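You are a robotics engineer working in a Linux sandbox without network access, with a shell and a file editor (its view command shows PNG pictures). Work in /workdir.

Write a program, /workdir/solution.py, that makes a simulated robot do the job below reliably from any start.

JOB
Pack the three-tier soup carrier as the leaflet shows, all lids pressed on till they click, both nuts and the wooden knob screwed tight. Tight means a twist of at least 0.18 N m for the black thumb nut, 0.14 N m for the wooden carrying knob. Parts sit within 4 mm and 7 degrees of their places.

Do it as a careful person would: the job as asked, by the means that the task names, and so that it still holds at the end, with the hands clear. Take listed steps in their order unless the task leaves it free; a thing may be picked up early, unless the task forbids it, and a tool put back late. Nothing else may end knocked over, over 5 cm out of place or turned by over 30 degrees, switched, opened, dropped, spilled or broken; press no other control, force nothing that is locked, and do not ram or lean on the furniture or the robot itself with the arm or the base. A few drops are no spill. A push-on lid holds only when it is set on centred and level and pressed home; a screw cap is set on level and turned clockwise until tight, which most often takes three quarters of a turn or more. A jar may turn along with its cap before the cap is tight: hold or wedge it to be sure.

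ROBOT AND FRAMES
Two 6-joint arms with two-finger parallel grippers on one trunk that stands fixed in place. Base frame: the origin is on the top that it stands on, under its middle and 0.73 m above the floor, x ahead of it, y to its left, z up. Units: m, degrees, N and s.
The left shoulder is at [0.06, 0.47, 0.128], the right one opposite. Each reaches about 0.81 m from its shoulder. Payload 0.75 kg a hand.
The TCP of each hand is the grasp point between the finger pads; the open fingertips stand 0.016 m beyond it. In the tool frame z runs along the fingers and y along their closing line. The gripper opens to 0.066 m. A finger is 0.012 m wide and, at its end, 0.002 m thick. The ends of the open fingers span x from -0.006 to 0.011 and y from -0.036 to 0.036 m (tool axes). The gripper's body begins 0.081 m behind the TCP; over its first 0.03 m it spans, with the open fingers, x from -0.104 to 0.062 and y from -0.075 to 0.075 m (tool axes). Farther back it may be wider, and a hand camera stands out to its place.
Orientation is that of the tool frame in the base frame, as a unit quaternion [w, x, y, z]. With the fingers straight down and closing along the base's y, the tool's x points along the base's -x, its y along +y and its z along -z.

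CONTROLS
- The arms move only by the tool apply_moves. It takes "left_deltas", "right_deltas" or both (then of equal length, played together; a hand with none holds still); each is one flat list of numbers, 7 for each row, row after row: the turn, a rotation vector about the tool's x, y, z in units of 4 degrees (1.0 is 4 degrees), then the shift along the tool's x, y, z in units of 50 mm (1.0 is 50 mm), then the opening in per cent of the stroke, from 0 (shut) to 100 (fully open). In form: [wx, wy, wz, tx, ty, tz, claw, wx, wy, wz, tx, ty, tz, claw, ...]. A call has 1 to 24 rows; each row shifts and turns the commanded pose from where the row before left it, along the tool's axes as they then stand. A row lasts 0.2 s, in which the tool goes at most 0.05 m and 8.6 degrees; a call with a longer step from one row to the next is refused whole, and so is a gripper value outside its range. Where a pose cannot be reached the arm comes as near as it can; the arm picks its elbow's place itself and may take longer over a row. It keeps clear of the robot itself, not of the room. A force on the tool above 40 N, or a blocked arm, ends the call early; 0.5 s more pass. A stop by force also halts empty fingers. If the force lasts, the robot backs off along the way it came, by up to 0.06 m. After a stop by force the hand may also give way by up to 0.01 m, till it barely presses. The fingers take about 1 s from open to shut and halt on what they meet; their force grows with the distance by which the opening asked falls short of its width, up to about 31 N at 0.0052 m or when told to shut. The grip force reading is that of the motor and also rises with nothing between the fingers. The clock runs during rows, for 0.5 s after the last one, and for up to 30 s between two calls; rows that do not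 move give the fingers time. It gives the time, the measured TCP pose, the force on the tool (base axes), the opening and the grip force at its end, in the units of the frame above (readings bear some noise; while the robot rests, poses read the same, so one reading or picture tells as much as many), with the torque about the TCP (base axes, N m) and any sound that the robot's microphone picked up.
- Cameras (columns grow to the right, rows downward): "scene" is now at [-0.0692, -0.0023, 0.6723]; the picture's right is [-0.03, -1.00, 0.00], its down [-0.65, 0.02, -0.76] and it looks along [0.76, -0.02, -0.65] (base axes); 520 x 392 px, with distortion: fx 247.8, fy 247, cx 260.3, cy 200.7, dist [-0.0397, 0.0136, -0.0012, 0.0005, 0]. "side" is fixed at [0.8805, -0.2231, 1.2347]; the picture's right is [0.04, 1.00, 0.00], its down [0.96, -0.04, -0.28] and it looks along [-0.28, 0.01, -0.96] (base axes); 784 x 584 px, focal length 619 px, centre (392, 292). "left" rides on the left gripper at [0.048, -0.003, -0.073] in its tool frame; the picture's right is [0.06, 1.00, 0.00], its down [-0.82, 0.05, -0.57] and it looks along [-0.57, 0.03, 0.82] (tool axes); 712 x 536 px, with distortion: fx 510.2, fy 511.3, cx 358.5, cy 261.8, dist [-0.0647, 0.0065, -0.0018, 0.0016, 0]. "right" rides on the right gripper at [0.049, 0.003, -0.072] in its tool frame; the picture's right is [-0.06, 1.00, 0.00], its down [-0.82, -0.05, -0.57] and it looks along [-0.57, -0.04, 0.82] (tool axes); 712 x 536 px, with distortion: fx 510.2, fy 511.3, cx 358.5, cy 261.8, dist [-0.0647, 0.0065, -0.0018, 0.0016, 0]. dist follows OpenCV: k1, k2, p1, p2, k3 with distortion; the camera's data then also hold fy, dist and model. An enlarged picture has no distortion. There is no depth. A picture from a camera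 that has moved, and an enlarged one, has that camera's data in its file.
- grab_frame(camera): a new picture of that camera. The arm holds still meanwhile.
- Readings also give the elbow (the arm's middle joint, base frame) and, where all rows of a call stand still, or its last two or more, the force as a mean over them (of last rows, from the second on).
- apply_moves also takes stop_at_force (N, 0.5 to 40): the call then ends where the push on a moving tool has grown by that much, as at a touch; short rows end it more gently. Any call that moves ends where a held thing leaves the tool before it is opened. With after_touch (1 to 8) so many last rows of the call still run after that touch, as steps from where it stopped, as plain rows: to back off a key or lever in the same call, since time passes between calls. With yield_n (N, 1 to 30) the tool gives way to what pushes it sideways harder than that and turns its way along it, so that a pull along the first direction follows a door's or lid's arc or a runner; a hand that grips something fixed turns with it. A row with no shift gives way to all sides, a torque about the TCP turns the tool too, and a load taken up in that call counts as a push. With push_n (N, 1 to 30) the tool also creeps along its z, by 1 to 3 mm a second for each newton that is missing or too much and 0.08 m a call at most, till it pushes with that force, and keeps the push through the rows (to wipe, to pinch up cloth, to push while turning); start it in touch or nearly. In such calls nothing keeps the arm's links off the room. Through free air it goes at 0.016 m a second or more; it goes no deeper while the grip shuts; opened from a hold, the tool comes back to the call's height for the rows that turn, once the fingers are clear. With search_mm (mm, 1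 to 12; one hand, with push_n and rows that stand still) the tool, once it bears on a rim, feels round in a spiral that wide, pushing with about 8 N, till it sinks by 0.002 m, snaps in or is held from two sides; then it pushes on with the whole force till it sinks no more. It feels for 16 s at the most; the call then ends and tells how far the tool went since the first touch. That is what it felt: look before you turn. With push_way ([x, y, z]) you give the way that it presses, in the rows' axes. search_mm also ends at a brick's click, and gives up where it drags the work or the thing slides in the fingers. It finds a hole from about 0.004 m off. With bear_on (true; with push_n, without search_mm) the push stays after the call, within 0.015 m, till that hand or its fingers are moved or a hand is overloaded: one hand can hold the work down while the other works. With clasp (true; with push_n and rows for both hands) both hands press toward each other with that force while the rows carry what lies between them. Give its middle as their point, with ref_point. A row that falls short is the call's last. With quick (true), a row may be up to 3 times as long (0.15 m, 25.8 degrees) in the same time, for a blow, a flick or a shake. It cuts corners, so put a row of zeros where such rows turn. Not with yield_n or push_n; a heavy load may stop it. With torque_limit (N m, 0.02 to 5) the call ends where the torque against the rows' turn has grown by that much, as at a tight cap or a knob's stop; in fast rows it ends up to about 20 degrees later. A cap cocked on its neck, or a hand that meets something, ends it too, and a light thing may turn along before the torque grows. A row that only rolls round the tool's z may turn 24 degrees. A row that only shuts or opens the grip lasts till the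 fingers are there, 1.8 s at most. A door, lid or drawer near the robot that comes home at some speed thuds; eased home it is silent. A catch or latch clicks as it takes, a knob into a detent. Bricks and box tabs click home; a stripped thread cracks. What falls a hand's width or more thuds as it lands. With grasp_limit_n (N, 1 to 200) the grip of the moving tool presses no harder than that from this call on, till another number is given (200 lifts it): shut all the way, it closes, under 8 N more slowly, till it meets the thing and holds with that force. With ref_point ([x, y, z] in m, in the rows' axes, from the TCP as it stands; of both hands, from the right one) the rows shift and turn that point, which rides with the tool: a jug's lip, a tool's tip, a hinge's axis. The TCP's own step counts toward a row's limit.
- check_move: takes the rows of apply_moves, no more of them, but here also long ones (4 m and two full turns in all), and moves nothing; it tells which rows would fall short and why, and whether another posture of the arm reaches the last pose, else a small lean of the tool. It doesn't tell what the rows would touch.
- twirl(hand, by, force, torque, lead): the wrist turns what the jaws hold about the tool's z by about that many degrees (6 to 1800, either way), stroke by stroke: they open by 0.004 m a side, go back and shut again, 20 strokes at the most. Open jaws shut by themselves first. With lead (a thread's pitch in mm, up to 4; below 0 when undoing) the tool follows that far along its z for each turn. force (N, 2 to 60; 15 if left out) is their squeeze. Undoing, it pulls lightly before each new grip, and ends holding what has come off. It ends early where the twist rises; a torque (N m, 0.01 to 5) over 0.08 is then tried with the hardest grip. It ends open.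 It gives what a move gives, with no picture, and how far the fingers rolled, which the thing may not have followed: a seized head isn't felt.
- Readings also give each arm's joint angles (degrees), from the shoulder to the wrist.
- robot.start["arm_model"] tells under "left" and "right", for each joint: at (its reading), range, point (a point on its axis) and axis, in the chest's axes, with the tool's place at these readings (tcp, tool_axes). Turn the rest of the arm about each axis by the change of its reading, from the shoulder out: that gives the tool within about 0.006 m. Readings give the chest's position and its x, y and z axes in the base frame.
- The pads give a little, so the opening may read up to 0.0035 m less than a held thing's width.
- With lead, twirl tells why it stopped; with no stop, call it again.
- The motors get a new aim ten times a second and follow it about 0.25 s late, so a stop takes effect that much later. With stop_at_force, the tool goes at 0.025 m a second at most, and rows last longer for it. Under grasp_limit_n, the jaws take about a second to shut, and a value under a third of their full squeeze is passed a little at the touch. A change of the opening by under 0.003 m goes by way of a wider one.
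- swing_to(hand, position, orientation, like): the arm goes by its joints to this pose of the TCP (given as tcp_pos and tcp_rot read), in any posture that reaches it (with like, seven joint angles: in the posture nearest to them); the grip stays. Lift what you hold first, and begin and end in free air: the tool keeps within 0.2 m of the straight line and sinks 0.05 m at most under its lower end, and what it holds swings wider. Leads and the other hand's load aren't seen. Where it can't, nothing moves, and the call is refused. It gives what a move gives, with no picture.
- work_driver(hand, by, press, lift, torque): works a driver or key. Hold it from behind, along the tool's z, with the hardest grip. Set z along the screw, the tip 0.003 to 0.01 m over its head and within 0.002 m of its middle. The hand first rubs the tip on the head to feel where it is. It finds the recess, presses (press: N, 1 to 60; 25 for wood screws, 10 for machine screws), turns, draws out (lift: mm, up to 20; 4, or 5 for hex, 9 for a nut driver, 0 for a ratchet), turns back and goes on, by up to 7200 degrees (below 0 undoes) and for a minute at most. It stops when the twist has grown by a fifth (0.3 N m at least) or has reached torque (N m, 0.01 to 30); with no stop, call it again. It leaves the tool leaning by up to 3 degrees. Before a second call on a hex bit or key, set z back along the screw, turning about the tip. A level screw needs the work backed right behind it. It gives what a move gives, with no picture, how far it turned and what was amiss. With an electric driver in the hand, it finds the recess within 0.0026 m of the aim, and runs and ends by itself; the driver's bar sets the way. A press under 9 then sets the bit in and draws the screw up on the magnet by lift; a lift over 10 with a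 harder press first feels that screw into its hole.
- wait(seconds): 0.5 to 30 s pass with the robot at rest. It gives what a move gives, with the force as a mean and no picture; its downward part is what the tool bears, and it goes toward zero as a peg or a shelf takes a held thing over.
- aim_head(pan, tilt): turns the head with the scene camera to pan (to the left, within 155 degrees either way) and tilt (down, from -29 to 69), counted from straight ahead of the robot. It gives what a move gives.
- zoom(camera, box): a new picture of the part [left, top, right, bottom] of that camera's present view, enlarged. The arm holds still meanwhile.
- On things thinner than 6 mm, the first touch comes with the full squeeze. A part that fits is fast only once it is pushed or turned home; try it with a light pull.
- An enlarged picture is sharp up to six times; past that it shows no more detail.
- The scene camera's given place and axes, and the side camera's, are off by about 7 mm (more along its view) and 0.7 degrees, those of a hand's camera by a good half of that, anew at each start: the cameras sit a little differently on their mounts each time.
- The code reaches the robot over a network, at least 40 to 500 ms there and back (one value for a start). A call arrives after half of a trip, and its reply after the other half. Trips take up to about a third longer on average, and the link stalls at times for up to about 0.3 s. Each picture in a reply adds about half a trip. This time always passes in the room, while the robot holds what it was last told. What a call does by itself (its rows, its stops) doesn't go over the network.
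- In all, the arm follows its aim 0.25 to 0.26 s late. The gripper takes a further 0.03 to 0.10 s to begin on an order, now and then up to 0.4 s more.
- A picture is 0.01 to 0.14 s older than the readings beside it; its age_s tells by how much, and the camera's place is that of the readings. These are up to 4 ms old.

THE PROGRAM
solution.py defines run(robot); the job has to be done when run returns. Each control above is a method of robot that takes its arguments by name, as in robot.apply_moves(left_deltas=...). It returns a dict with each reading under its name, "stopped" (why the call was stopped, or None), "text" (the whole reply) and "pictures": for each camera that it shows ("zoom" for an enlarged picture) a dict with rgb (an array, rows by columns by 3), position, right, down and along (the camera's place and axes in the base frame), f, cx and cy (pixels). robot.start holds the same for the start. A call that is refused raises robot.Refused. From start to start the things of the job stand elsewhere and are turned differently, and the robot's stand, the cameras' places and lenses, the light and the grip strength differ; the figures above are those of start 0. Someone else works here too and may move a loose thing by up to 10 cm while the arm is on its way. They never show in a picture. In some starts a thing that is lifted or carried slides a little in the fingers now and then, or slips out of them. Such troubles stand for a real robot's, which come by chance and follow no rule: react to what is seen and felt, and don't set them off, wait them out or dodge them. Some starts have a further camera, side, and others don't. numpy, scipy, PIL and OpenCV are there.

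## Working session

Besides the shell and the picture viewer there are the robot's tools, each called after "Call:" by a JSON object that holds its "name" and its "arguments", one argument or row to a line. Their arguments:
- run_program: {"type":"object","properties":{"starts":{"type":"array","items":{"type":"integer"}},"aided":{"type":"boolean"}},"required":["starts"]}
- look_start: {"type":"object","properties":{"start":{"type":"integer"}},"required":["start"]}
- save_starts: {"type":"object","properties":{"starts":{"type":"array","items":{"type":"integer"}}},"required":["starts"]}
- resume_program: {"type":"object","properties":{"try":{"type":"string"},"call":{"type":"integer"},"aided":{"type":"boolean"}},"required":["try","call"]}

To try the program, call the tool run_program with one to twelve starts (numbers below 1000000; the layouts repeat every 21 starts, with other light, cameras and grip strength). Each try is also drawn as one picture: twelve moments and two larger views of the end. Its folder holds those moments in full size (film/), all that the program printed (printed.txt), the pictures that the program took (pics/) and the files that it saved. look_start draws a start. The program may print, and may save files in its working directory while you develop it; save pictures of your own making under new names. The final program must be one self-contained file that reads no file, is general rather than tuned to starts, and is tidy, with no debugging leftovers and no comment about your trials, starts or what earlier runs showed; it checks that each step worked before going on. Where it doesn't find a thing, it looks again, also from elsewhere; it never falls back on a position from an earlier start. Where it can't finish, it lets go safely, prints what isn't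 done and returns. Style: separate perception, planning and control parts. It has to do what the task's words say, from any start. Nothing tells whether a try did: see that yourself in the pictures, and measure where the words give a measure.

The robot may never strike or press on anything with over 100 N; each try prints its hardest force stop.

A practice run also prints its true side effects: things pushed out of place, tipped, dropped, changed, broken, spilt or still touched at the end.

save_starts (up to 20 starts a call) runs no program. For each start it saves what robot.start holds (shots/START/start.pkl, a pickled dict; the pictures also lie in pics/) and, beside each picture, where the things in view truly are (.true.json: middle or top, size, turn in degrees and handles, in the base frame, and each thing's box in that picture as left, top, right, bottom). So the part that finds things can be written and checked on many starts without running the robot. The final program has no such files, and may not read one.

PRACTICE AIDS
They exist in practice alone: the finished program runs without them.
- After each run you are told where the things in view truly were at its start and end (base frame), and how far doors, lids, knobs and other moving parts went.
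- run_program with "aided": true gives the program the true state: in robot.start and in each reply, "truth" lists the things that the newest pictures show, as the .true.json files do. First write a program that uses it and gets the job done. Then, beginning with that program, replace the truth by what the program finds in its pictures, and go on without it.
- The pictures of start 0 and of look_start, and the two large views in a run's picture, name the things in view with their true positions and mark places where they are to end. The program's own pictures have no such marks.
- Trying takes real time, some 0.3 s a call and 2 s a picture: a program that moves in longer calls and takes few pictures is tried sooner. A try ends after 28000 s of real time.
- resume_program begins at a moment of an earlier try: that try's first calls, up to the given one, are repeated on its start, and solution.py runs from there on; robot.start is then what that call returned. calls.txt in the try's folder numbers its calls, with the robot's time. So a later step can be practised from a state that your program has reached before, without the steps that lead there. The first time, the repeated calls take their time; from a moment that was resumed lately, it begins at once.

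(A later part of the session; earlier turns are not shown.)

```bash
cd /workdir && cat src/h_grips.py
```

```text
from g_paths import *

# =============================================================================
# Planning: grips, and how to bring a thing to its place
# =============================================================================

PAD = np.array([2, 0, 8]) * MM
SPREAD_TO_TAKE, SPREAD_TO_LEAVE, SPREAD_TO_TWIST = 12 * MM, 5 * MM, 18 * MM
FREE = 12 * MM
SIGHT = rot_y(-23 * DEG) @ UP
MOVE_COST, DROP_COST = 2.0, 0.2 / MM
PITCHES = (-20, -10, 0, 10, 20, 30, 38, 45, 50, 54, 57, 60)

# tool: the tool's pose in the thing's frame. width: what is between the pads.
# slouch: the tilt with which the thing is let fall flat, where the hand would else meet the table.
Grip = collections.namedtuple("Grip", "tool width cost slouch")
# One end of a move: the tool's pose there, and the height from which it comes straight down.
End = collections.namedtuple("End", "cost tool rise")
NO_END = End(np.inf, None, 0.0)


def grips_at(spot, yaws, width, pitches=PITCHES, cost=0.0):
    """Grips, leaning by the pitches toward the yaws, whose fingertips come down to a spot (millimetres, degrees)."""
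    grips = []
    for yaw, pitch in itertools.product(yaws, pitches):
        axes = rot_z(yaw * DEG) @ rot_y(np.pi - pitch * DEG)
        tips = (FINGER_CORNERS[:4] - PAD) @ axes[2]
        tool = make_pose(np.multiply(spot, MM) - axes @ PAD - UP * tips.min(), axes)
        grips.append(Grip(tool, width * MM, cost + ((pitch - 10) / 60) ** 2, (pitch - 50) * DEG * (60 < pitch < 90)))
    return grips


WALL_GRIPS = [grip for bearing in range(45, 136, 15) for grip in grips_at(
    rot_z(bearing * DEG) @ [58.7, 0, 33.5], (bearing - 90, bearing + 90), 2.5, (0, 15, 30, 40, 50), ((bearing - 90) / 70) ** 2)]
GRIPS = {
    BLUE_TIN: WALL_GRIPS, GREEN_TIN: WALL_GRIPS, RED_TIN: WALL_GRIPS,
    ROLL: grips_at((0, 0, 7), [0], 38.8, (-15, 15, *PITCHES, 70, 80)) + grips_at((0, 0, 15), [0], 38, cost=2.0),
    POT: grips_at((0, 0, 13), [0], 42, (*PITCHES, 65, 72)),
    POT_LID: grips_at((0, 0, 3), [0], 48.8, (*PITCHES, 67, 74, 81)),
    PHIAL: grips_at((0, 0, 26), [0], 19.2) + grips_at((0, 0, 13), [0], 18, (38, 45, 52, 58, 90, 110, 125, 135), 0.1),
    STEEL_LID: grips_at((0, 0, 10), [0], 27.6),
    NUT: grips_at((0, 0, 3), [0], 29, (*PITCHES, 67, 74, 81, 88)),
    KNOB: grips_at((0, 0, 13), [0], 37.6, (*PITCHES, 65)),
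    YOKE: [grip for x, z in ((0, 0), (22, -2), (-22, -2), (12, 1.2), (-12, 1.2))
           for grip in grips_at((x, 0, z), (0, 180), 24, PITCHES[2::1 + (z > 0)], max(z, 0))],
    SPOON: grips_at((0, 0, 130), (0, 180), 4.4) + grips_at((0, 0, 88), (0, 180), 3, (60, 70))
    + grips_at((0, 0, 117), (90, 270), 32, cost=1.0)}


def twisting_grips(height, depth, width):
    """Grips whose axis of roll meets a round thing's axis at a height, and at a depth beyond the TCP (millimetres)."""
    return [Grip(make_pose(UP * (height + 4 * np.sin(pitch)) * MM, rot_y(np.pi - pitch)) @ make_pose(-UP * depth * MM),
                 width * MM, pitch / (8 * DEG), 0) for pitch in np.arange(0, 43, 3) * DEG]


# Lids are pressed with the shut fingertips; nuts and the knob are turned by the wrist.
FASTENING_GRIPS = {NUT: twisting_grips(8.5, 11, 29), KNOB: twisting_grips(21, 6, 37.6),
                   **{kind: grips_at((-2, 0, kind.height / MM + 4), [0], 0, PITCHES[2:]) for kind in (POT_LID, STEEL_LID)}}


def likenesses(kind, pose, slouch=0.0):
    """The poses in which a thing looks as it does in this one, each tipped by slouch."""
    if kind.period:
        turns = np.arange(0, 2 * np.pi - 0.01, kind.period)
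    else:
        turns = np.arange(0, 360, 15) * DEG + np.arctan2(pose[2, 1], pose[2, 0]) * (tilt_of(pose) > 10 * DEG)
    lift = UP * kind.foot * np.sin(slouch)
    return [pose @ make_pose(lift, rot_z(turn) @ rot_y(slouch)) for turn in turns]


def nearest_likeness(kind, pose, near):
    turn = yaw_of(inverse(pose) @ near)
    return pose @ make_pose(axes=rot_z(turn - wrap(turn, kind.period) if kind.period else turn))


def awkwardness(q):
    """The cost of a posture: high near the joints' limits, and with the wrist wound up."""
    if q is None:
        return np.inf
    slack = np.minimum(q - JOINT_LOW, JOINT_HIGH - q)
    return 2.5 * np.exp(-slack / (8 * DEG)).sum() + 0.15 * q[3] ** 2 + 0.04 * q[5] ** 2


def tightness(fingers, ground, palm):
    """The cost of the hand's clearances. A graze is a last resort."""
    if fingers < -0.6 * MM or ground < 0.2 * MM or palm < 0.8 * MM:
        return np.inf
    grazing = fingers < 0.2 * MM or ground < 0.7 * MM or palm < 2 * MM
    return 3 * (np.exp(-fingers / (2.5 * MM)) + np.exp(-ground / MM) + np.exp(-palm / (5 * MM))) + 5 * grazing


def free_rise(room, kind, pose):
    """How far a thing has to be lifted to be clear of all others."""
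    skin = apply(pose, kind.skin[::2])
    rises = np.arange(0.02, 0.2, 0.006)
    return next((rise for rise in rises if room.tree.query(skin + rise * UP, distance_upper_bound=FREE)[0].min() > 0.8 * FREE), rises[-1])


def come_down(room, tool, opening, least_rise, worst):
    """The end at a tool pose, unless it costs more than worst."""
    cost, step = 0.0, least_rise / np.ceil(least_rise / 0.02)
    for rise in np.arange(0, least_rise + 0.12, step):
        raised = shifted(tool, rise * UP)
        q = room.arm.joints(raised)
        if q is None:
            return End(cost + 0.5, tool, rise - step) if rise > least_rise + MM else NO_END
        fingers, ground, palm = room.around_hand(raised, opening)
        palm = min(palm, room.around_links(q))
        cost = max(cost, awkwardness(q) + tightness(fingers, ground, palm))
        if cost >= worst:
            return NO_END
        if rise > least_rise - MM and min(fingers, ground, palm) > FREE:
            break
    return End(cost, tool, rise)


def best_end(room, poses, grip, spread, least_rise):
    """The best way for the room's arm to have a thing at one of the poses, with that grip."""
    best = NO_END
    options = [(awkwardness(room.arm.joints(pose @ grip.tool)), pose @ grip.tool) for pose in poses]
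    for least, tool in sorted(options, key=rank):
        if least < best.cost:
            best = min(best, come_down(room, tool, grip.width + spread, least_rise, best.cost), key=rank)
    return best


class Stop:
    """A pose at which a thing is taken or left, with the best end there for each arm and grip."""

    def __init__(self, rooms, kind, pose, spread=SPREAD_TO_TAKE, rest=False):
        self.pose, self.spread = pose, spread
        poses, rise = likenesses(kind, pose), free_rise(rooms[0], kind, pose)
        self.ends = [best_end(room, likenesses(kind, pose, grip.slouch) if rest and grip.slouch else poses, grip, spread, rise)
                     for room in rooms for grip in GRIPS[kind]]
        self.costs = np.array([end.cost for end in self.ends]) + [grip.cost / 2 for _ in rooms for grip in GRIPS[kind]]

    def to(self, other):
        """The cost of one move from here to another stop."""
        return np.min(self.costs + other.costs) + MOVE_COST

    def by_a_rest_to(self, other):
        """About what it costs at the least to get to another stop with a change of grip on the way."""
        return self.costs.min() + other.costs.min() + 2.5 * MOVE_COST


def rooms_without(world, thing, further=()):
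    return [Room(world, arm, thing, False, further) for arm in world.arms.values()]


def first_stop(world, thing):
    """The stop at which a thing is taken, with the fingers less wide apart if there is no room otherwise."""
    rooms = rooms_without(world, thing)
    stop = Stop(rooms, thing.kind, thing.pose)
    if stop.costs.min() > 5:
        narrow = Stop(rooms, thing.kind, thing.pose, SPREAD_TO_LEAVE)
        narrow.costs += 1.5
        stop = min(stop, narrow, key=lambda option: option.costs.min())
    np.add.at(stop.costs, thing.grips_tried, 0.6)
    return stop


def last_stop(rooms, seat):
    """The stop at which a part is let go at its seat, no higher above it than need be."""
    best = (np.inf, None)
    for drop in seat.drops:
        if best[0] > 2 + DROP_COST * drop:
            stop = Stop(rooms, seat.kind, shifted(seat.pose, drop * UP), SPREAD_TO_LEAVE)
            best = min((stop.costs.min() + DROP_COST * drop, stop), best, key=rank)
    return best[1]


def resting_places(world, thing, room):
    """A few level poses with free space around them: near one arm, near the other, and between them."""
    kind = thing.kind
    if kind is SPOON:
        return [holder.pose for holder in world.of(HOLDER)]
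    spots = grid([0.2, -0.5], [0.64, 0.5], 0.015)
    space = cKDTree(room.points[room.points[:, 2] < 0.2, :2]).query(spots)[0] - kind.radius
    gaps = world.off_board(spots)
    level = (gaps < -max(kind.foot, 0.4 * kind.radius) - 0.004) | (gaps > kind.radius + 0.008)
    spots, space, gaps = (values[level & (space > 0.01)] for values in (spots, space, gaps))
    spans = np.array([norm(spots - arm.chain.shoulder[:2]) for arm in world.arms.values()]).T
    costs = 4 * np.exp(-space / 0.02) + 2 * norm(spots - thing.middle[:2]) + 30 * np.maximum(0.36 - spans.min(1), 0)
    reaches = [pair[::way] for pair in ((0.52, 2), (0.57, 0.72), (0.62, 0.72), (0.59, 0.62), (0.66, 0.7)) for way in (1, -1)]
    chosen = {np.argmin(costs + 60 * np.maximum(spans - reach, 0).sum(1)) for reach in reaches if len(spots)}
    stances = [rot_z(turn) for turn in np.arange(0, kind.period or 1, 60 * DEG)]
    if kind is PHIAL and tilt_of(thing.pose) > 45 * DEG:
        stances += [rot_z(turn * DEG) @ rot_x(np.pi / 2) for turn in (-35, 35)]
    return [make_pose([*spots[i], BOARD_TOP * (gaps[i] < 0) - (kind.surface @ axes[2]).min()], axes) for i in chosen for axes in stances]


# One move of a thing, with the cost of all that bring it to its goal, and whether it is the last of them.
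Move = collections.namedtuple("Move", "cost thing way arm grip take spread goal leave last")


def plan_move(world, thing, finish, reserved=()):
    """The first of the moves that bring a thing to its last stop; with reserved points, one to a rest clear of them."""
    start = first_stop(world, thing)
    rooms = rooms_without(world, thing, reserved)
    left = {} if reserved else {finish: 0.0}
    if reserved or thing.kind is not SPOON and start.to(finish) > start.by_a_rest_to(finish):
        rests = [Stop(rooms, thing.kind, pose, rest=True) for pose in resting_places(world, thing, rooms[0])]
        left.update({rest: min(rest.to(finish), 100 if reserved else np.inf, *(rest.to(other) + other.to(finish) for other in rests))
                     for rest in rests})
    cost, stop = min(((start.to(stop) + left[stop], stop) for stop in left), key=rank, default=(np.inf, None))
    if cost == np.inf:
        raise Unable(f"no hand can {'take' if start.costs.min() == np.inf else 'place'} the {thing.name}")
    way = np.argmin(start.costs + stop.costs)
    room, grip = list(itertools.product(rooms, GRIPS[thing.kind]))[way]
    return Move(cost, thing, way, room.arm, grip, start.ends[way], start.spread, stop.pose, stop.ends[way], stop is finish)


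def plan_end(world, arm, thing, poses, grip, spread):
    """The best end at one of the poses, as things stand now."""
    room = Room(world, arm, thing)
    return best_end(room, poses, grip, spread, free_rise(room, thing.kind, poses[0]))


def plan_leave(world, move):
    """The end at which the held thing comes to its move's goal, as it now lies in the hand."""
    thing, grip = move.thing, move.grip._replace(tool=inverse(move.thing.relative))
    end = plan_end(world, move.arm, thing, likenesses(thing.kind, move.goal, 0 if move.last else grip.slouch), grip, SPREAD_TO_LEAVE)
    if end is not NO_END:
        return end
    if np.any(np.abs(difference(grip.tool, move.grip.tool)) > sigmas(4, 4, 7, 7)):
        raise Unable(f"the {thing.name} lies askew in the hand")
    return move.leave._replace(tool=move.leave.tool @ inverse(move.grip.tool) @ grip.tool)


def plan_rest(world, arm, thing, grip):
    """The best end at which a held thing can be put down."""
    grip = grip._replace(tool=inverse(thing.relative))
    return min([NO_END, *(plan_end(world, arm, thing, likenesses(thing.kind, pose, grip.slouch), grip, SPREAD_TO_LEAVE)
                          for pose in resting_places(world, thing, Room(world, arm, thing)))], key=rank)


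def best_fastening(world, kind, pose):
    """The cost, arm, grip and end with which a part at a pose is best pressed or turned home."""
    best = (np.inf, None, None, NO_END)
    for grip, room in itertools.product(FASTENING_GRIPS[kind], rooms_without(world, None)):
        if grip.cost < best[0]:
            end = best_end(room, likenesses(kind, pose), grip, SPREAD_TO_TWIST * bool(grip.width), 0.012)
            best = min(best, (end.cost + grip.cost, room.arm, grip, end), key=rank)
    return best


def stroke_range(room, tool, opening, most_slant):
    """How far the open hand can roll back and on from a tool pose, with the fingers' closing line about level."""
    ends = []
    for way in (-1, 1):
        for angle in way * np.arange(10, 161, 5) * DEG:
            q = room.arm.joints(rolled := tool @ make_pose(axes=rot_z(angle)))
            if q is None or abs(q[5]) > 160 * DEG or abs(rolled[2, 1]) > most_slant or room.around_hand(rolled, opening)[2] < 8 * MM:
                break
        ends.append(angle - way * 5 * DEG)
    return ends


def viewpoints(world, arm, thing, tool):
    """Yields clear tool poses from which the hand's camera shows a thing, at first those turned about as the given one."""
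    room, others, poorer = Room(world, arm), world.solids(but=thing), []
    middle, points = (thing.middle + apply(tool, PAD)) / 2, apply(thing.pose, thing.kind.surface[::5])
    pitch, outward = np.arcsin(-tool[2, 0]), np.arctan2(*(middle - arm.chain.shoulder)[1::-1])
    alike = [tool[:3, :3] @ rot_y(max(pitch - most * DEG, 0)) for most in (15, 30, 45)]
    unlike = [rot_z(outward + turn * DEG) @ rot_y(np.pi - lean * DEG) for lean in (15, 32, 50, 65) for turn in (0, 50, -50)]
    for choices in (alike, unlike):
        for stretch, axes in itertools.product((1, 1.3, 1.7, 2.2), choices):
            eye = middle - axes @ SIGHT * stretch * (0.12 + thing.kind.shape.radius)
            pose = make_pose(eye - axes @ CAMERA_IN_TOOL, axes)
            q = arm.joints(pose)
            if awkwardness(q) < 2 and room.clearance(q, FULL_OPENING, None) > TRAVEL_MARGIN:
                hidden = np.any([shape.hides(place, eye, points) for shape, place in others], 0).mean()
                if hidden < (0.6 if thing.parent or thing.kind is FRAME else 0.3):
                    yield pose
                else:
                    poorer.append((hidden, pose))
    yield from (pose for _, pose in sorted(poorer, key=rank))


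# -----------------------------------------------------------------------------
# The places in the carrier
# -----------------------------------------------------------------------------

class Place:
    """A pose that is fixed to a thing, with the play that a part has there (millimetres)."""

    def __init__(self, base, position, play):
        self.base, self.relative, self.play = base, make_pose(np.multiply(position, MM)), play * MM

    @property
    def pose(self):
        return self.base.pose @ self.relative


class Seat(Place):
    """Where a part belongs.

    On its way down, it meets an edge at each gate, the last of them depth above the seat.
    It is let go at one of the drops, and stands proud by so much until it is pressed or screwed home.
    """

    def __init__(self, kind, base, position, depth, play, gates=(), drops=(), proud=0):
        super().__init__(base, position, play)
        self.kind, self.drops, self.proud = kind, np.multiply(drops or [proud], MM), proud * MM
        self.gates = [*gates, Place(base, np.add(position, UP * depth), play)]
        self.part, self.tolerance = None, 2.8 * MM

    def holds_part(self, proud=0.0):
        """Tells whether the part is believed to be in its seat, or at the most so far above."""
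        if not self.part or not self.part.found or self.part.parent is not self.base:
            return False
        right = nearest_likeness(self.kind, self.pose, self.part.pose)
        miss = difference(self.part.pose, right)
        heights = (apply(self.part.pose, self.kind.surface) - apply(right, self.kind.surface))[:, 2]
        return norm(miss[:2]) < self.tolerance and heights.max() < proud + (4.5 * MM if proud else self.tolerance) and norm(miss[3:]) < (12 if proud else 6) * DEG


def leaflet_seats(frame):
    """Yields the seats in the leaflet's order; each must have its part before the next is drawn."""
    rods = [Place(frame, (0, 0, 150), 4.5), Place(frame, (0, 0, 133), 2.2)]
    yield (blue := Seat(BLUE_TIN, frame, (0, 0, 8), 0, 2.2, rods))
    for x, y in itertools.product((24, -24), repeat=2):
        yield Seat(ROLL, blue.part, (x, y, 4), 20, 2.5, drops=(11, 16, 22, 30))
    yield (green := Seat(GREEN_TIN, blue.part, (0, 0, 46), 4.2, 1.2, rods))
    pots = [Seat(POT, green.part, (x, 0, 4), 6.1, 1.5) for x in (28, -28)]
    yield from pots
    for pot in pots:
        yield Seat(POT_LID, pot.part, (0, 0, 17), 12, 1.2, drops=(3, 5.5), proud=1.5)
    for y in (39, -39):
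        yield Seat(PHIAL, green.part, (0, y, 4), 12, 1.8)
    yield (red := Seat(RED_TIN, green.part, (0, 0, 46), 4.2, 1.2, rods))
    yield Seat(STEEL_LID, red.part, (0, 0, 46), 4.2, 1.4, proud=2)
    yield (yoke := Seat(YOKE, frame, (0, 0, 171), 16, 1.3))
    for x in (ROD_X, -ROD_X):
        yield Seat(NUT, frame, (x, 0, 175.2), 12, 1.2, proud=5.5)
    yield Seat(SPOON, frame, (0, SOCKET_Y, 8), 34, 1.3, drops=(4, 12, 20))
    yield Seat(KNOB, yoke.part, (0, 0, 4.2), 13, 1.2, proud=5.5)


# -----------------------------------------------------------------------------
# Where the frame is to stand while it is packed
# -----------------------------------------------------------------------------

ROD_RISE = 0.045
SMALL_KINDS = (POT_LID, POT, ROLL, KNOB, PHIAL, NUT)
ROD_GRIPS = [grips_at((x, 0, 143), np.arange(-75, 76, 15) + 180 * (x > 0), 10.4, (35, 45, 55)) for x in (ROD_X, -ROD_X)]


def stations(world):
    """Poses for the frame between the boards, as near an arm as the larger things allow, the most promising first."""
    larger = np.vstack([apply(thing.pose, thing.kind.skin) for thing in world.known()
                        if thing.kind not in (FRAME, BOARD, *SMALL_KINDS)])
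    spots = grid([0.3, -0.2], [0.62, 0.2], 0.003)
    spots = spots[np.minimum(cKDTree(larger[:, :2]).query(spots)[0] - 0.004, world.off_board(spots)) > FRAME.radius + 0.005]
    options = []
    for arm, turn in itertools.product(world.arms.values() if len(spots) else (), np.array([0, 30, -30, 55, -55]) * DEG):
        spot = spots[norm(spots - arm.chain.shoulder[:2]).argmin()]
        way, yaw = spot - arm.chain.shoulder[:2], yaw_of(world.of(FRAME)[0].pose) + turn
        askew = abs(np.cos(yaw - np.arctan2(way[1], way[0])))
        options.append((norm(way) - 0.03 * way[1] + 0.02 * abs(turn) + 0.03 * askew, make_pose([*spot, 0], rot_z(yaw))))
    return [pose for _, pose in sorted(options, key=rank)]


def loose(world, kind):
    """The things of a kind that are not in the carrier, the nearest to an arm first."""
    things = [thing for thing in world.of(kind) if thing.found and not thing.seated]
    return sorted(things, key=lambda thing: min(norm(thing.middle - arm.chain.shoulder) for arm in world.arms.values()))


class Rehearsal:
    """Packs the carrier in thought, with the frame at a station.

    early: the things that are easier to take before the frame is moved. late: those best taken right after that.
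    reserved: points of the packed carrier and of the frame's way.
    """

    def __init__(self, world, station):
        self.station, self.troubles, self.finishes, self.early, self.late = station, [], {}, [], []
        disc = np.vstack([ring(radius, 8, 60) for radius in np.linspace(20, FRAME.radius / MM, 4)])
        self.way = np.vstack([middle + disc for middle in np.linspace(world.of(FRAME)[0].pose[:3, 3], station[:3, 3], 8)])
        moved = copy.deepcopy(world)
        moved.of(FRAME)[0].relative = station
        packed = copy.deepcopy(moved)
        for seat in leaflet_seats(packed.of(FRAME)[0]):
            seat.part = part = [*loose(packed, seat.kind), *(thing for thing in packed.of(seat.kind) if not thing.found)][0]
            self.finishes[seat.kind] = finish = last_stop(rooms_without(packed, part), seat)
            self.troubles.append(finish.costs.min() + DROP_COST * (finish.pose[2, 3] - seat.pose[2, 3] - seat.drops[0]))
            if part.found:
                start = first_stop(packed, part)
                self.troubles.append(start.to(finish) - MOVE_COST if seat.kind is SPOON else start.costs.min())
                number = packed.things.index(part)
                for moment, things in ((moved, self.late), (world, self.early)):
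                    if seat.kind in SMALL_KINDS and self.troubles[-1] > 2.5:
                        cost = first_stop(moment, moment.things[number]).costs.min() + 0.7
                        things += [world.things[number]] * bool(cost < self.troubles[-1])
                        self.troubles[-1] = min(cost, self.troubles[-1])
            part.relative, part.parent, part.seated = seat.pose, None, True
            if seat.kind in (NUT, KNOB):
                self.troubles.append(best_fastening(packed, seat.kind, finish.pose)[0])
        self.reserved = [self.way, *(apply(thing.pose, thing.kind.skin) for thing in packed.of(FRAME, GREEN_TIN, RED_TIN))]
        self.cost = norm(np.minimum(self.troubles, 50))

    def in_the_way(self, thing):
        return cKDTree(self.way[:, :2]).query(apply(thing.pose, thing.kind.surface)[:, :2])[0].min() < 0.007


def plan_station(world):
    """The rehearsal at the first station from which packing is easy, or else at the best."""
    rehearsals = []
    for station in stations(world):
        rehearsals.append(Rehearsal(world, station))
        best = min(rehearsals, key=lambda rehearsal: rehearsal.cost)
        if max(best.troubles) < 3 + 0.7 * len(rehearsals):
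            break
    if not rehearsals:
        raise Unable("there is no room for the frame")
    return best


def plan_carry(world, frame, station):
    """For each arm, a grip on a rod that serves from where the frame is to the station."""
    def best(room, grips):
        return min(((sum(best_end(room, [pose], grip, 0.02, ROD_RISE).cost for pose in (frame.pose, station)) + grip.cost, grip)
                    for grip in grips), key=rank)

    rooms = rooms_without(world, frame)
    pairs = [[best(*choice) for choice in zip(rooms, ROD_GRIPS[::way])] for way in (1, -1)]
    cost, pair = min(((sum(map(rank, pair)), pair) for pair in pairs), key=rank)
    if cost == np.inf:
        raise Unable("the hands cannot take the frame")
    return {room.arm: grip for room, (_, grip) in zip(rooms, pair)}


def carrying_legs(grips, start, station):
    """The legs along which hands with these grips lift the frame, carry it and set it down."""
    stops = [start, shifted(start, 0.014 * UP), shifted(station, 0.014 * UP), shifted(station, -MM * UP)]
    legs = [{hand: follow(hand.arm, [changed(a, difference(b, a) * share) @ grip.tool for share in np.linspace(0, 1, 12)])
             for hand, grip in grips.items()} for a, b in zip(stops, stops[1:])]
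    if any(path is None for paths in legs for path in paths.values()):
        raise Unable("the frame's way is out of reach")
    return legs
```

```bash
cd /workdir && cat src/i_control.py src/j_looking.py
```

```text
from h_grips import *

# =============================================================================
# Control: the calls to the robot, and the soft joints
# =============================================================================

JOINT_SIGNS = {"left": np.array([-1, 1, 1, -1, 1, -1]), "right": np.ones(6)}
GIVE = np.array([0.2, 0.134, 0.102, 0.7, 0.9, 1.5]) * DEG
FRICTION = np.array([0.13, 0.18, 0.1, 0.15, 0.17, 0.19]) * DEG
LOADED_FRICTION = np.array([0, 0.074, 0.066, 0, 0, 0]) * DEG
JOINT_LEVERS = np.array([0.55, 0.55, 0.35, 0.2, 0.2, 0.08])
ROW_SHIFT, ROW_TURN, MOST_ROWS = 0.033, 6 * DEG, 24


def read_joints(reading, side, chain):
    """The joint angles that best agree with the rounded readings of joints, tool and elbow."""
    q = np.delete(reading[f"{side}_joint angles"], 2) * DEG * JOINT_SIGNS[side]
    read = make_pose(reading[f"{side}_tcp_pos"], Rotation.from_quat(np.roll(reading[f"{side}_tcp_rot"], -1)).as_matrix())
    tool, points, axes = chain.links(q)
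    elbow = np.c_[np.cross(axes[:2], points[2] - points[0]).T, np.zeros((3, 4))]
    weights = np.repeat([10, 0.7, 10], 3)
    slopes = np.vstack([chain.jacobian(q), elbow]) * weights[:, None]
    misses = np.r_[difference(read, tool), reading[f"{side}_elbow"] - points[2]] * weights
    return q + np.linalg.solve(slopes.T @ slopes + np.eye(6), slopes.T @ misses)


class Hand:
    """One arm with its gripper: what it was last told, what it holds, and the end at which it took that."""

    def __init__(self, side, arm):
        self.side, self.arm, self.held, self.grip, self.origin = side, arm, None, None, None
        self.aim, self.aim_known, self.opening = arm.q, False, FULL_OPENING

    @property
    def load(self):
        return self.held and (self.held.kind, self.held.relative)

    def lead(self, q, ways=0, push=(0, 0, 0)):
        """The aim that brings the joints, moving these ways, to q, with the tool pushing with that force."""
        torques = self.arm.chain.weight_torques(q, self.arm.load) - push @ self.arm.chain.jacobian(q)[:3]
        return q + ways * (FRICTION + LOADED_FRICTION * np.abs(torques)) - GIVE * torques

    def leads(self, postures):
        """The aims that take the joints through the postures and leave them at ease in the last."""
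        steps = np.diff([self.arm.q, *postures], axis=0)
        ways = np.sign(steps) * (np.abs(steps) * JOINT_LEVERS > 0.03 * np.max(np.abs(steps) * JOINT_LEVERS, 1)[:, None])
        aims = [self.lead(q, way) for q, way in zip(postures, ways)]
        return [*aims, aims[-1], self.lead(postures[-1])]

    def rows(self, aims):
        tools = [self.arm.chain.tool(aim) for aim in (self.aim, *aims)]
        steps = [inverse(before) @ after for before, after in zip(tools, tools[1:])]
        claw = min(100 * self.opening / FULL_OPENING, 100)
        return np.ravel([[*rotation_vector(step[:3, :3]) / (4 * DEG), *step[:3, 3] / 0.05, claw] for step in steps]).round(7).tolist()

    def efforts(self, path):
        """How many rows each step of a joint path takes at full speed."""
        tools = [self.arm.chain.tool(q) for q in path]
        changes = np.array([difference(*pair) for pair in zip(tools[1:], tools)])
        turns = np.maximum(norm(changes[:, 3:]), np.abs(np.diff(path, axis=0)).max(1) / 1.5)
        return np.maximum(norm(changes[:, :3]) / ROW_SHIFT, turns / ROW_TURN) + 1e-6


def paced(paths, speed):
    """Yields pieces of the hands' joint paths, row by row, that each start and end gently and fit in one call."""
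    marks = np.r_[0, np.cumsum(np.max([hand.efforts(path) for hand, path in paths.items()], 0))] / speed
    pieces = int(np.ceil(marks[-1] / 18))
    for count in itertools.count(2):
        steps = np.minimum(np.minimum(np.arange(count), np.arange(count)[::-1]) * 0.28 + 0.16, 1)
        if steps.sum() >= marks[-1] / pieces:
            break
    for piece in range(pieces):
        at = (piece + np.cumsum(steps) / steps.sum()) * marks[-1] / pieces
        yield {hand: list(np.transpose([np.interp(at, marks, joint) for joint in path.T])) for hand, path in paths.items()}


class Driver:
    """Makes the calls to the robot, and keeps the world's arms up to date with its readings."""

    def __init__(self, robot):
        self.robot, self.reading, self.clicks = robot, robot.start, 0
        arms, cameras = {}, {"scene": Camera("scene", None)}
        for side in SIDES:
            chain = Chain(np.add(self.reading["chest position"], self.reading["arm_model"][side]["point"][1]))
            arms[side] = ArmModel(chain, read_joints(self.reading, side, chain))
            mount = inverse(arms[side].pose) @ read_camera_pose(robot.grab_frame(camera=side)["pictures"][side])
            cameras[side] = Camera(side, mount, arms[side])
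        self.world = World(arms, cameras)
        self.hands = {arm: Hand(side, arm) for side, arm in arms.items()}

    def call(self, name, **arguments):
        try:
            reply = getattr(self.robot, name)(**arguments)
        except self.robot.Refused as refusal:
            raise Unable(f"the robot refused: {refusal}") from None
        self.clicks += any("heard" in line and ("snap" in line or "click" in line) for line in reply["text"].splitlines())
        if "clock" in reply:
            self.reading = reply
            for side, arm in self.world.arms.items():
                self.world.filter.move(arm, read_joints(reply, side, arm.chain), reply[f"{side}_opening"])
        return reply

    def play(self, aims, **options):
        """Sends each hand's aims as rows; returns why the call was stopped, or None."""
        stopped = self.call("apply_moves", **{f"{hand.side}_deltas": hand.rows(aims[hand]) for hand in aims}, **options)["stopped"]
        for hand in aims:
            hand.aim, hand.aim_known = (hand.arm.q, False) if stopped else (aims[hand][-1], hand.aim_known)
        return stopped

    def play_through(self, aims, **options):
        if stopped := self.play(aims, **options):
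            raise Unable(stopped)

    def swing(self, hand, aim):
        """Gives the joints a new aim nearby. They keep to it more closely than to that of rows."""
        tool = hand.arm.chain.tool(aim)
        reply = self.call("swing_to", hand=hand.side, position=tool[:3, 3].tolist(),
                          orientation=np.roll(Rotation.from_matrix(tool[:3, :3]).as_quat(), 1).tolist(),
                          like=list(self.reading[f"{hand.side}_joint angles"]))
        hand.aim, hand.aim_known = (hand.arm.q, False) if reply["stopped"] else (aim, True)

    def fix_aim(self, hand):
        """Tells the arm to stay where it is, which makes its commanded pose known."""
        self.swing(hand, hand.lead(hand.arm.q))

    def follow(self, legs, speed=1.0):
        """Moves through legs, each of which holds a joint path for the same hands."""
        batches = []
        for piece in (piece for paths in legs for piece in paced(paths, speed)):
            if batches and all(len(batches[-1][hand]) + len(piece[hand]) + 2 <= MOST_ROWS for hand in piece):
                batches[-1] = {hand: batches[-1][hand] + piece[hand] for hand in piece}
            else:
                batches.append(piece)
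        for batch in batches:
            self.play_through({hand: hand.leads(postures) for hand, postures in batch.items()})

    def slide(self, hand, tool, speed=0.5):
        """Takes the tool straight to a pose."""
        path = line(hand.arm, tool)
        if path is None:
            raise Unable("the way is out of reach")
        self.follow([{hand: path}], speed)

    def lift(self, hand, height):
        """Takes the tool straight up to a height, or as near to it as the arm reaches."""
        if not hand.aim_known:
            self.fix_aim(hand)
        for rise in np.arange(height - hand.arm.pose[2, 3], 2 * MM, -4 * MM):
            if (path := line(hand.arm, shifted(hand.arm.pose, rise * UP))) is not None:
                return self.follow([{hand: path}], 0.4)

    def travel(self, hand, tool):
        """Takes the tool to a pose, clear of everything."""
        if not hand.aim_known:
            self.fix_aim(hand)
        q = posture_for(hand.arm, tool)
        if np.abs(q - hand.arm.q).max() < DEG:
            return
        paths = route(Room(self.world, hand.arm), hand.arm.q, q, max(hand.opening, hand.arm.opening), hand.load)
        self.follow([{hand: path} for path in paths], 0.6 if hand.held and hand.held.kind.mass > 0.1 else 1.0)

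    def settle(self, hand, tool, points, across, upward=1.4 * MM, attempts=14):
        """Nudges the joints until some points, given in the tool frame, are about where that pose has them."""
        arm, goal = hand.arm, posture_for(hand.arm, tool)
        extra = np.zeros((3, 6))
        for attempt in range(attempts):
            misses = (apply(arm.pose, points) - apply(tool, points)) / [across, across, upward]
            if max(norm(misses[:, :2]).max(), np.abs(misses[:, 2]).max()) < 1 + 0.06 * attempt:
                break
            ways = (np.sign(goal - arm.q) * (np.abs(goal - arm.q) * JOINT_LEVERS > 0.3 * MM)).astype(int)
            self.swing(hand, hand.lead(goal, 0.95 * ways) + extra[ways, range(6)])
            extra[ways, range(6)] += np.clip(0.25 * (goal - arm.q), -0.1 * DEG, 0.1 * DEG) * np.abs(ways)

    def sink(self, hand, depth):
        """Lowers or raises the tool by the shoulder alone, which leaves the other joints stuck where they are."""
        self.swing(hand, hand.lead(hand.arm.lowered(hand.arm.q, depth), np.sign(depth) * SHOULDER))

    def rise(self, hand, height):
        """Takes the tool a little way straight up, keeping closely to its line."""
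        if (q := hand.arm.nearest_joints(shifted(hand.arm.pose, height * UP))) is not None:
            self.swing(hand, hand.leads([q])[0])

    def relax(self, hands):
        self.play_through({hand: [hand.lead(hand.arm.q)] * 2 for hand in hands})

    def push(self, hand, force):
        """Presses straight down with that force."""
        self.swing(hand, hand.lead(hand.arm.q, SHOULDER, -UP * force))

    def roll(self, hand, angle, pace, **options):
        """Turns the wrist about the tool's z, by pace a row at the most; returns why it was stopped, or None."""
        count = int(abs(angle) / pace) + 1
        return self.play({hand: [hand.aim + WRIST_ROLL * angle * (row + 1) / count for row in range(count)]}, **options)

    def set_fingers(self, hands, opening, squeeze=200):
        for hand in hands:
            hand.opening = opening
        self.play_through({hand: [hand.aim] * 2 for hand in hands}, grasp_limit_n=squeeze)
from i_control import *

# =============================================================================
# Control: looking
# =============================================================================

HEAD_TILT = 48
# The middles and half widths of the parts of the table of which the head takes enlarged pictures.
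TILES = (((0.57, 0.33), 0.25), ((0.57, 0), 0.23), ((0.57, -0.33), 0.25), ((0.31, 0.3), 0.26), ((0.31, -0.3), 0.26))
# Where the right hand goes for the survey and where it looks from there; the left one mirrors it.
LOOKOUTS = (((0.32, -0.42), (0.43, -0.46)), ((0.445, -0.436), (0.62, -0.42)), ((0.5, -0.35), (0.42, -0.15)),
            ((0.43, -0.28), (0.62, -0.18)), ((0.45, -0.2), (0.5, -0.4)), ((0.33, -0.17), (0.6, 0.0)),
            ((0.32, -0.21), (0.4, -0.05)), ((0.29, -0.34), (0.33, -0.28)))
LOOKOUT_HEIGHT = 0.26


def lookout(place, target):
    """The tool pose over a place from which the hand's camera looks at a spot of the table."""
    way = np.subtract(target, place)
    pitch = np.arctan2(norm(way) + 0.048, LOOKOUT_HEIGHT + 0.073) - CAMERA_PITCH
    return make_pose([*place, LOOKOUT_HEIGHT], rot_z(np.arctan2(way[1], way[0])) @ rot_y(np.pi - pitch))


def own_lookout(hand, place, target):
    """The right hand's lookout, or its mirror image for the left."""
    return lookout(*np.multiply([place, target], [1, -np.sign(hand.arm.chain.shoulder[1])]))


def lookouts_on(hand, spot):
    """Yields lookouts on a spot of the table from the hand's side, the steepest first."""
    shoulder = hand.arm.chain.shoulder[:2]
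    for back, turn in itertools.product((0.1, 0.18, 0.26), (0, 0.3, -0.3)):
        reach = np.clip(norm(spot - shoulder) - back, 0.25, 0.52)
        yield lookout(shoulder + rot_z(turn)[:2, :2] @ unit(spot - shoulder) * reach, spot)


class Looker:
    """Takes pictures, from wherever they are needed, and hands them to the world."""

    def __init__(self, driver):
        self.driver, self.world, self.busy, self.strays = driver, driver.world, set(), set()
        driver.call("aim_head", pan=0, tilt=HEAD_TILT)
        self.frames = {camera: self.picture(camera) for camera in self.world.cameras.values()}
        self.head = self.world.cameras["scene"]
        self.head.relative = self.frames[self.head].pose

    def picture(self, camera, box=None):
        reply = self.driver.call("zoom", camera=camera.name, box=box) if box else self.driver.call("grab_frame", camera=camera.name)
        picture, arm = reply["pictures"]["zoom" if box else camera.name], camera.parent
        if arm:
            q = arm.chain.joints(camera.tool_at(read_camera_pose(picture), self.driver.reading[f"{camera.name}_tcp_pos"]))
            self.world.filter.move(arm, arm.q if q is None else q, arm.opening)
        return View(picture, camera, {side: (arm.q, arm.opening) for side, arm in self.world.arms.items()})

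    def preview(self, camera):
        """An old picture of the camera, set to where the camera is now."""
        view = self.frames[camera]
        view.postures = {}
        self.world.enter(view)
        return view

    def close_up(self, camera, middle, half_width):
        view = self.preview(camera)
        half = view.size / 2 * np.clip(half_width * view.f / view.depth(middle) / view.centre[0], 1 / 6, 1)
        centre = np.clip(view.project(middle), half, view.size - half)
        return self.picture(camera, np.r_[centre - half, centre + half].astype(int).tolist() if half[0] < 0.4 * view.size[0] else None)

    def look(self, thing, hand, all_eyes=False):
        """Looks at a thing and those around it, with the hand's camera or all; tells whether it is as believed."""
        own = self.world.cameras[hand.side]
        confirmed, absent = set(), set()
        for camera in [own, *(other for other in self.frames if other is not own)]:
            wanted = all_eyes or thing not in confirmed
            if camera is own or wanted and self.world.shown_share(self.preview(camera), thing) > 0.1:
                view = self.picture(own) if camera is own else self.close_up(camera, thing.middle, 0.13)
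                self.world.enter(view)
                near = [other for other in self.world.known() if other.kind not in (BOARD, LEAFLET, RESTS) and (
                    other is thing or norm(other.middle - thing.middle) < 0.2 and self.world.guise(view, other))]
                fits = self.world.observe(view, near, thing)
                confirmed |= {other for other in near if fits[other].passable}
                absent |= {other for other in near if fits[other].absent and not other.parent}
        self.strays = (self.strays | absent) - confirmed
        return thing in confirmed

    def park(self, hand):
        self.driver.travel(hand, own_lookout(hand, (0.35, -0.41), (0.43, -0.1)))
        self.busy.discard(hand)

    def use(self, hand):
        """Gets the other hand out of this one's way."""
        for other in self.busy - {hand}:
            self.park(other)
        self.busy.add(hand)

    def go_to_any(self, hand, poses):
        """Takes the tool to the first of the poses that it can get to; tells whether there was one."""
        for pose in poses:
            with contextlib.suppress(Unable):
                self.driver.travel(hand, pose)
                return True
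        return False

    def tour(self):
        """Pictures of the whole table by the hands' cameras."""
        views = []
        for hand in (hand for hand in self.driver.hands.values() if not hand.held):
            self.use(hand)
            views += [self.picture(self.world.cameras[hand.side]) for pair in LOOKOUTS
                      if self.go_to_any(hand, [own_lookout(hand, *pair)])]
            self.park(hand)
        return views

    def tiles(self):
        return [self.close_up(self.head, np.array([*middle, 0.02]), half_width) for middle, half_width in TILES]

    def seek(self, thing):
        """Seeks a thing all over the table."""
        self.world.complete(self.tour() + self.tiles())
        if not thing.found:
            raise Unable(f"the {thing.name} is nowhere to be seen")

    def find_again(self, thing):
        """Seeks a lost thing: near where it last was at first, and then everywhere."""
        middle = thing.last_spot
        self.strays.discard(thing)
        views, spots = [], middle[:2] + grid([-1.5] * 2, [1.5] * 2, 1) * SEARCH_CELL
        for hand in sorted(self.driver.hands.values(), key=lambda hand: norm(hand.arm.chain.shoulder - middle)):
            self.use(hand)
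            if self.go_to_any(hand, lookouts_on(hand, middle[:2])):
                views += [self.picture(self.world.cameras[hand.side]), self.close_up(self.head, middle, 0.2)]
                self.world.complete(views, spots)
                if thing.found:
                    return
        self.seek(thing)

    def survey(self):
        """Looks over the whole table with all cameras, and finds the things on it."""
        for hand in self.driver.hands.values():
            self.driver.lift(hand, LOOKOUT_HEIGHT)
            self.park(hand)
        overview, views = self.picture(self.head), self.tiles()
        spots = grid([0.3, -0.5, -MM], [0.7, 0.5, MM], 0.01)
        self.head.table_colour = table_colour([overview, *views], spots)
        self.world.sketch(overview, views)
        views += self.tour()
        for camera in (self.world.cameras[side] for side in SIDES):
            camera.table_colour = table_colour([view for view in views if view.camera is camera], spots)
        with self.world.looking_back():
            self.world.calibrate(views)
            self.world.review(views)
        self.world.complete(views)
```

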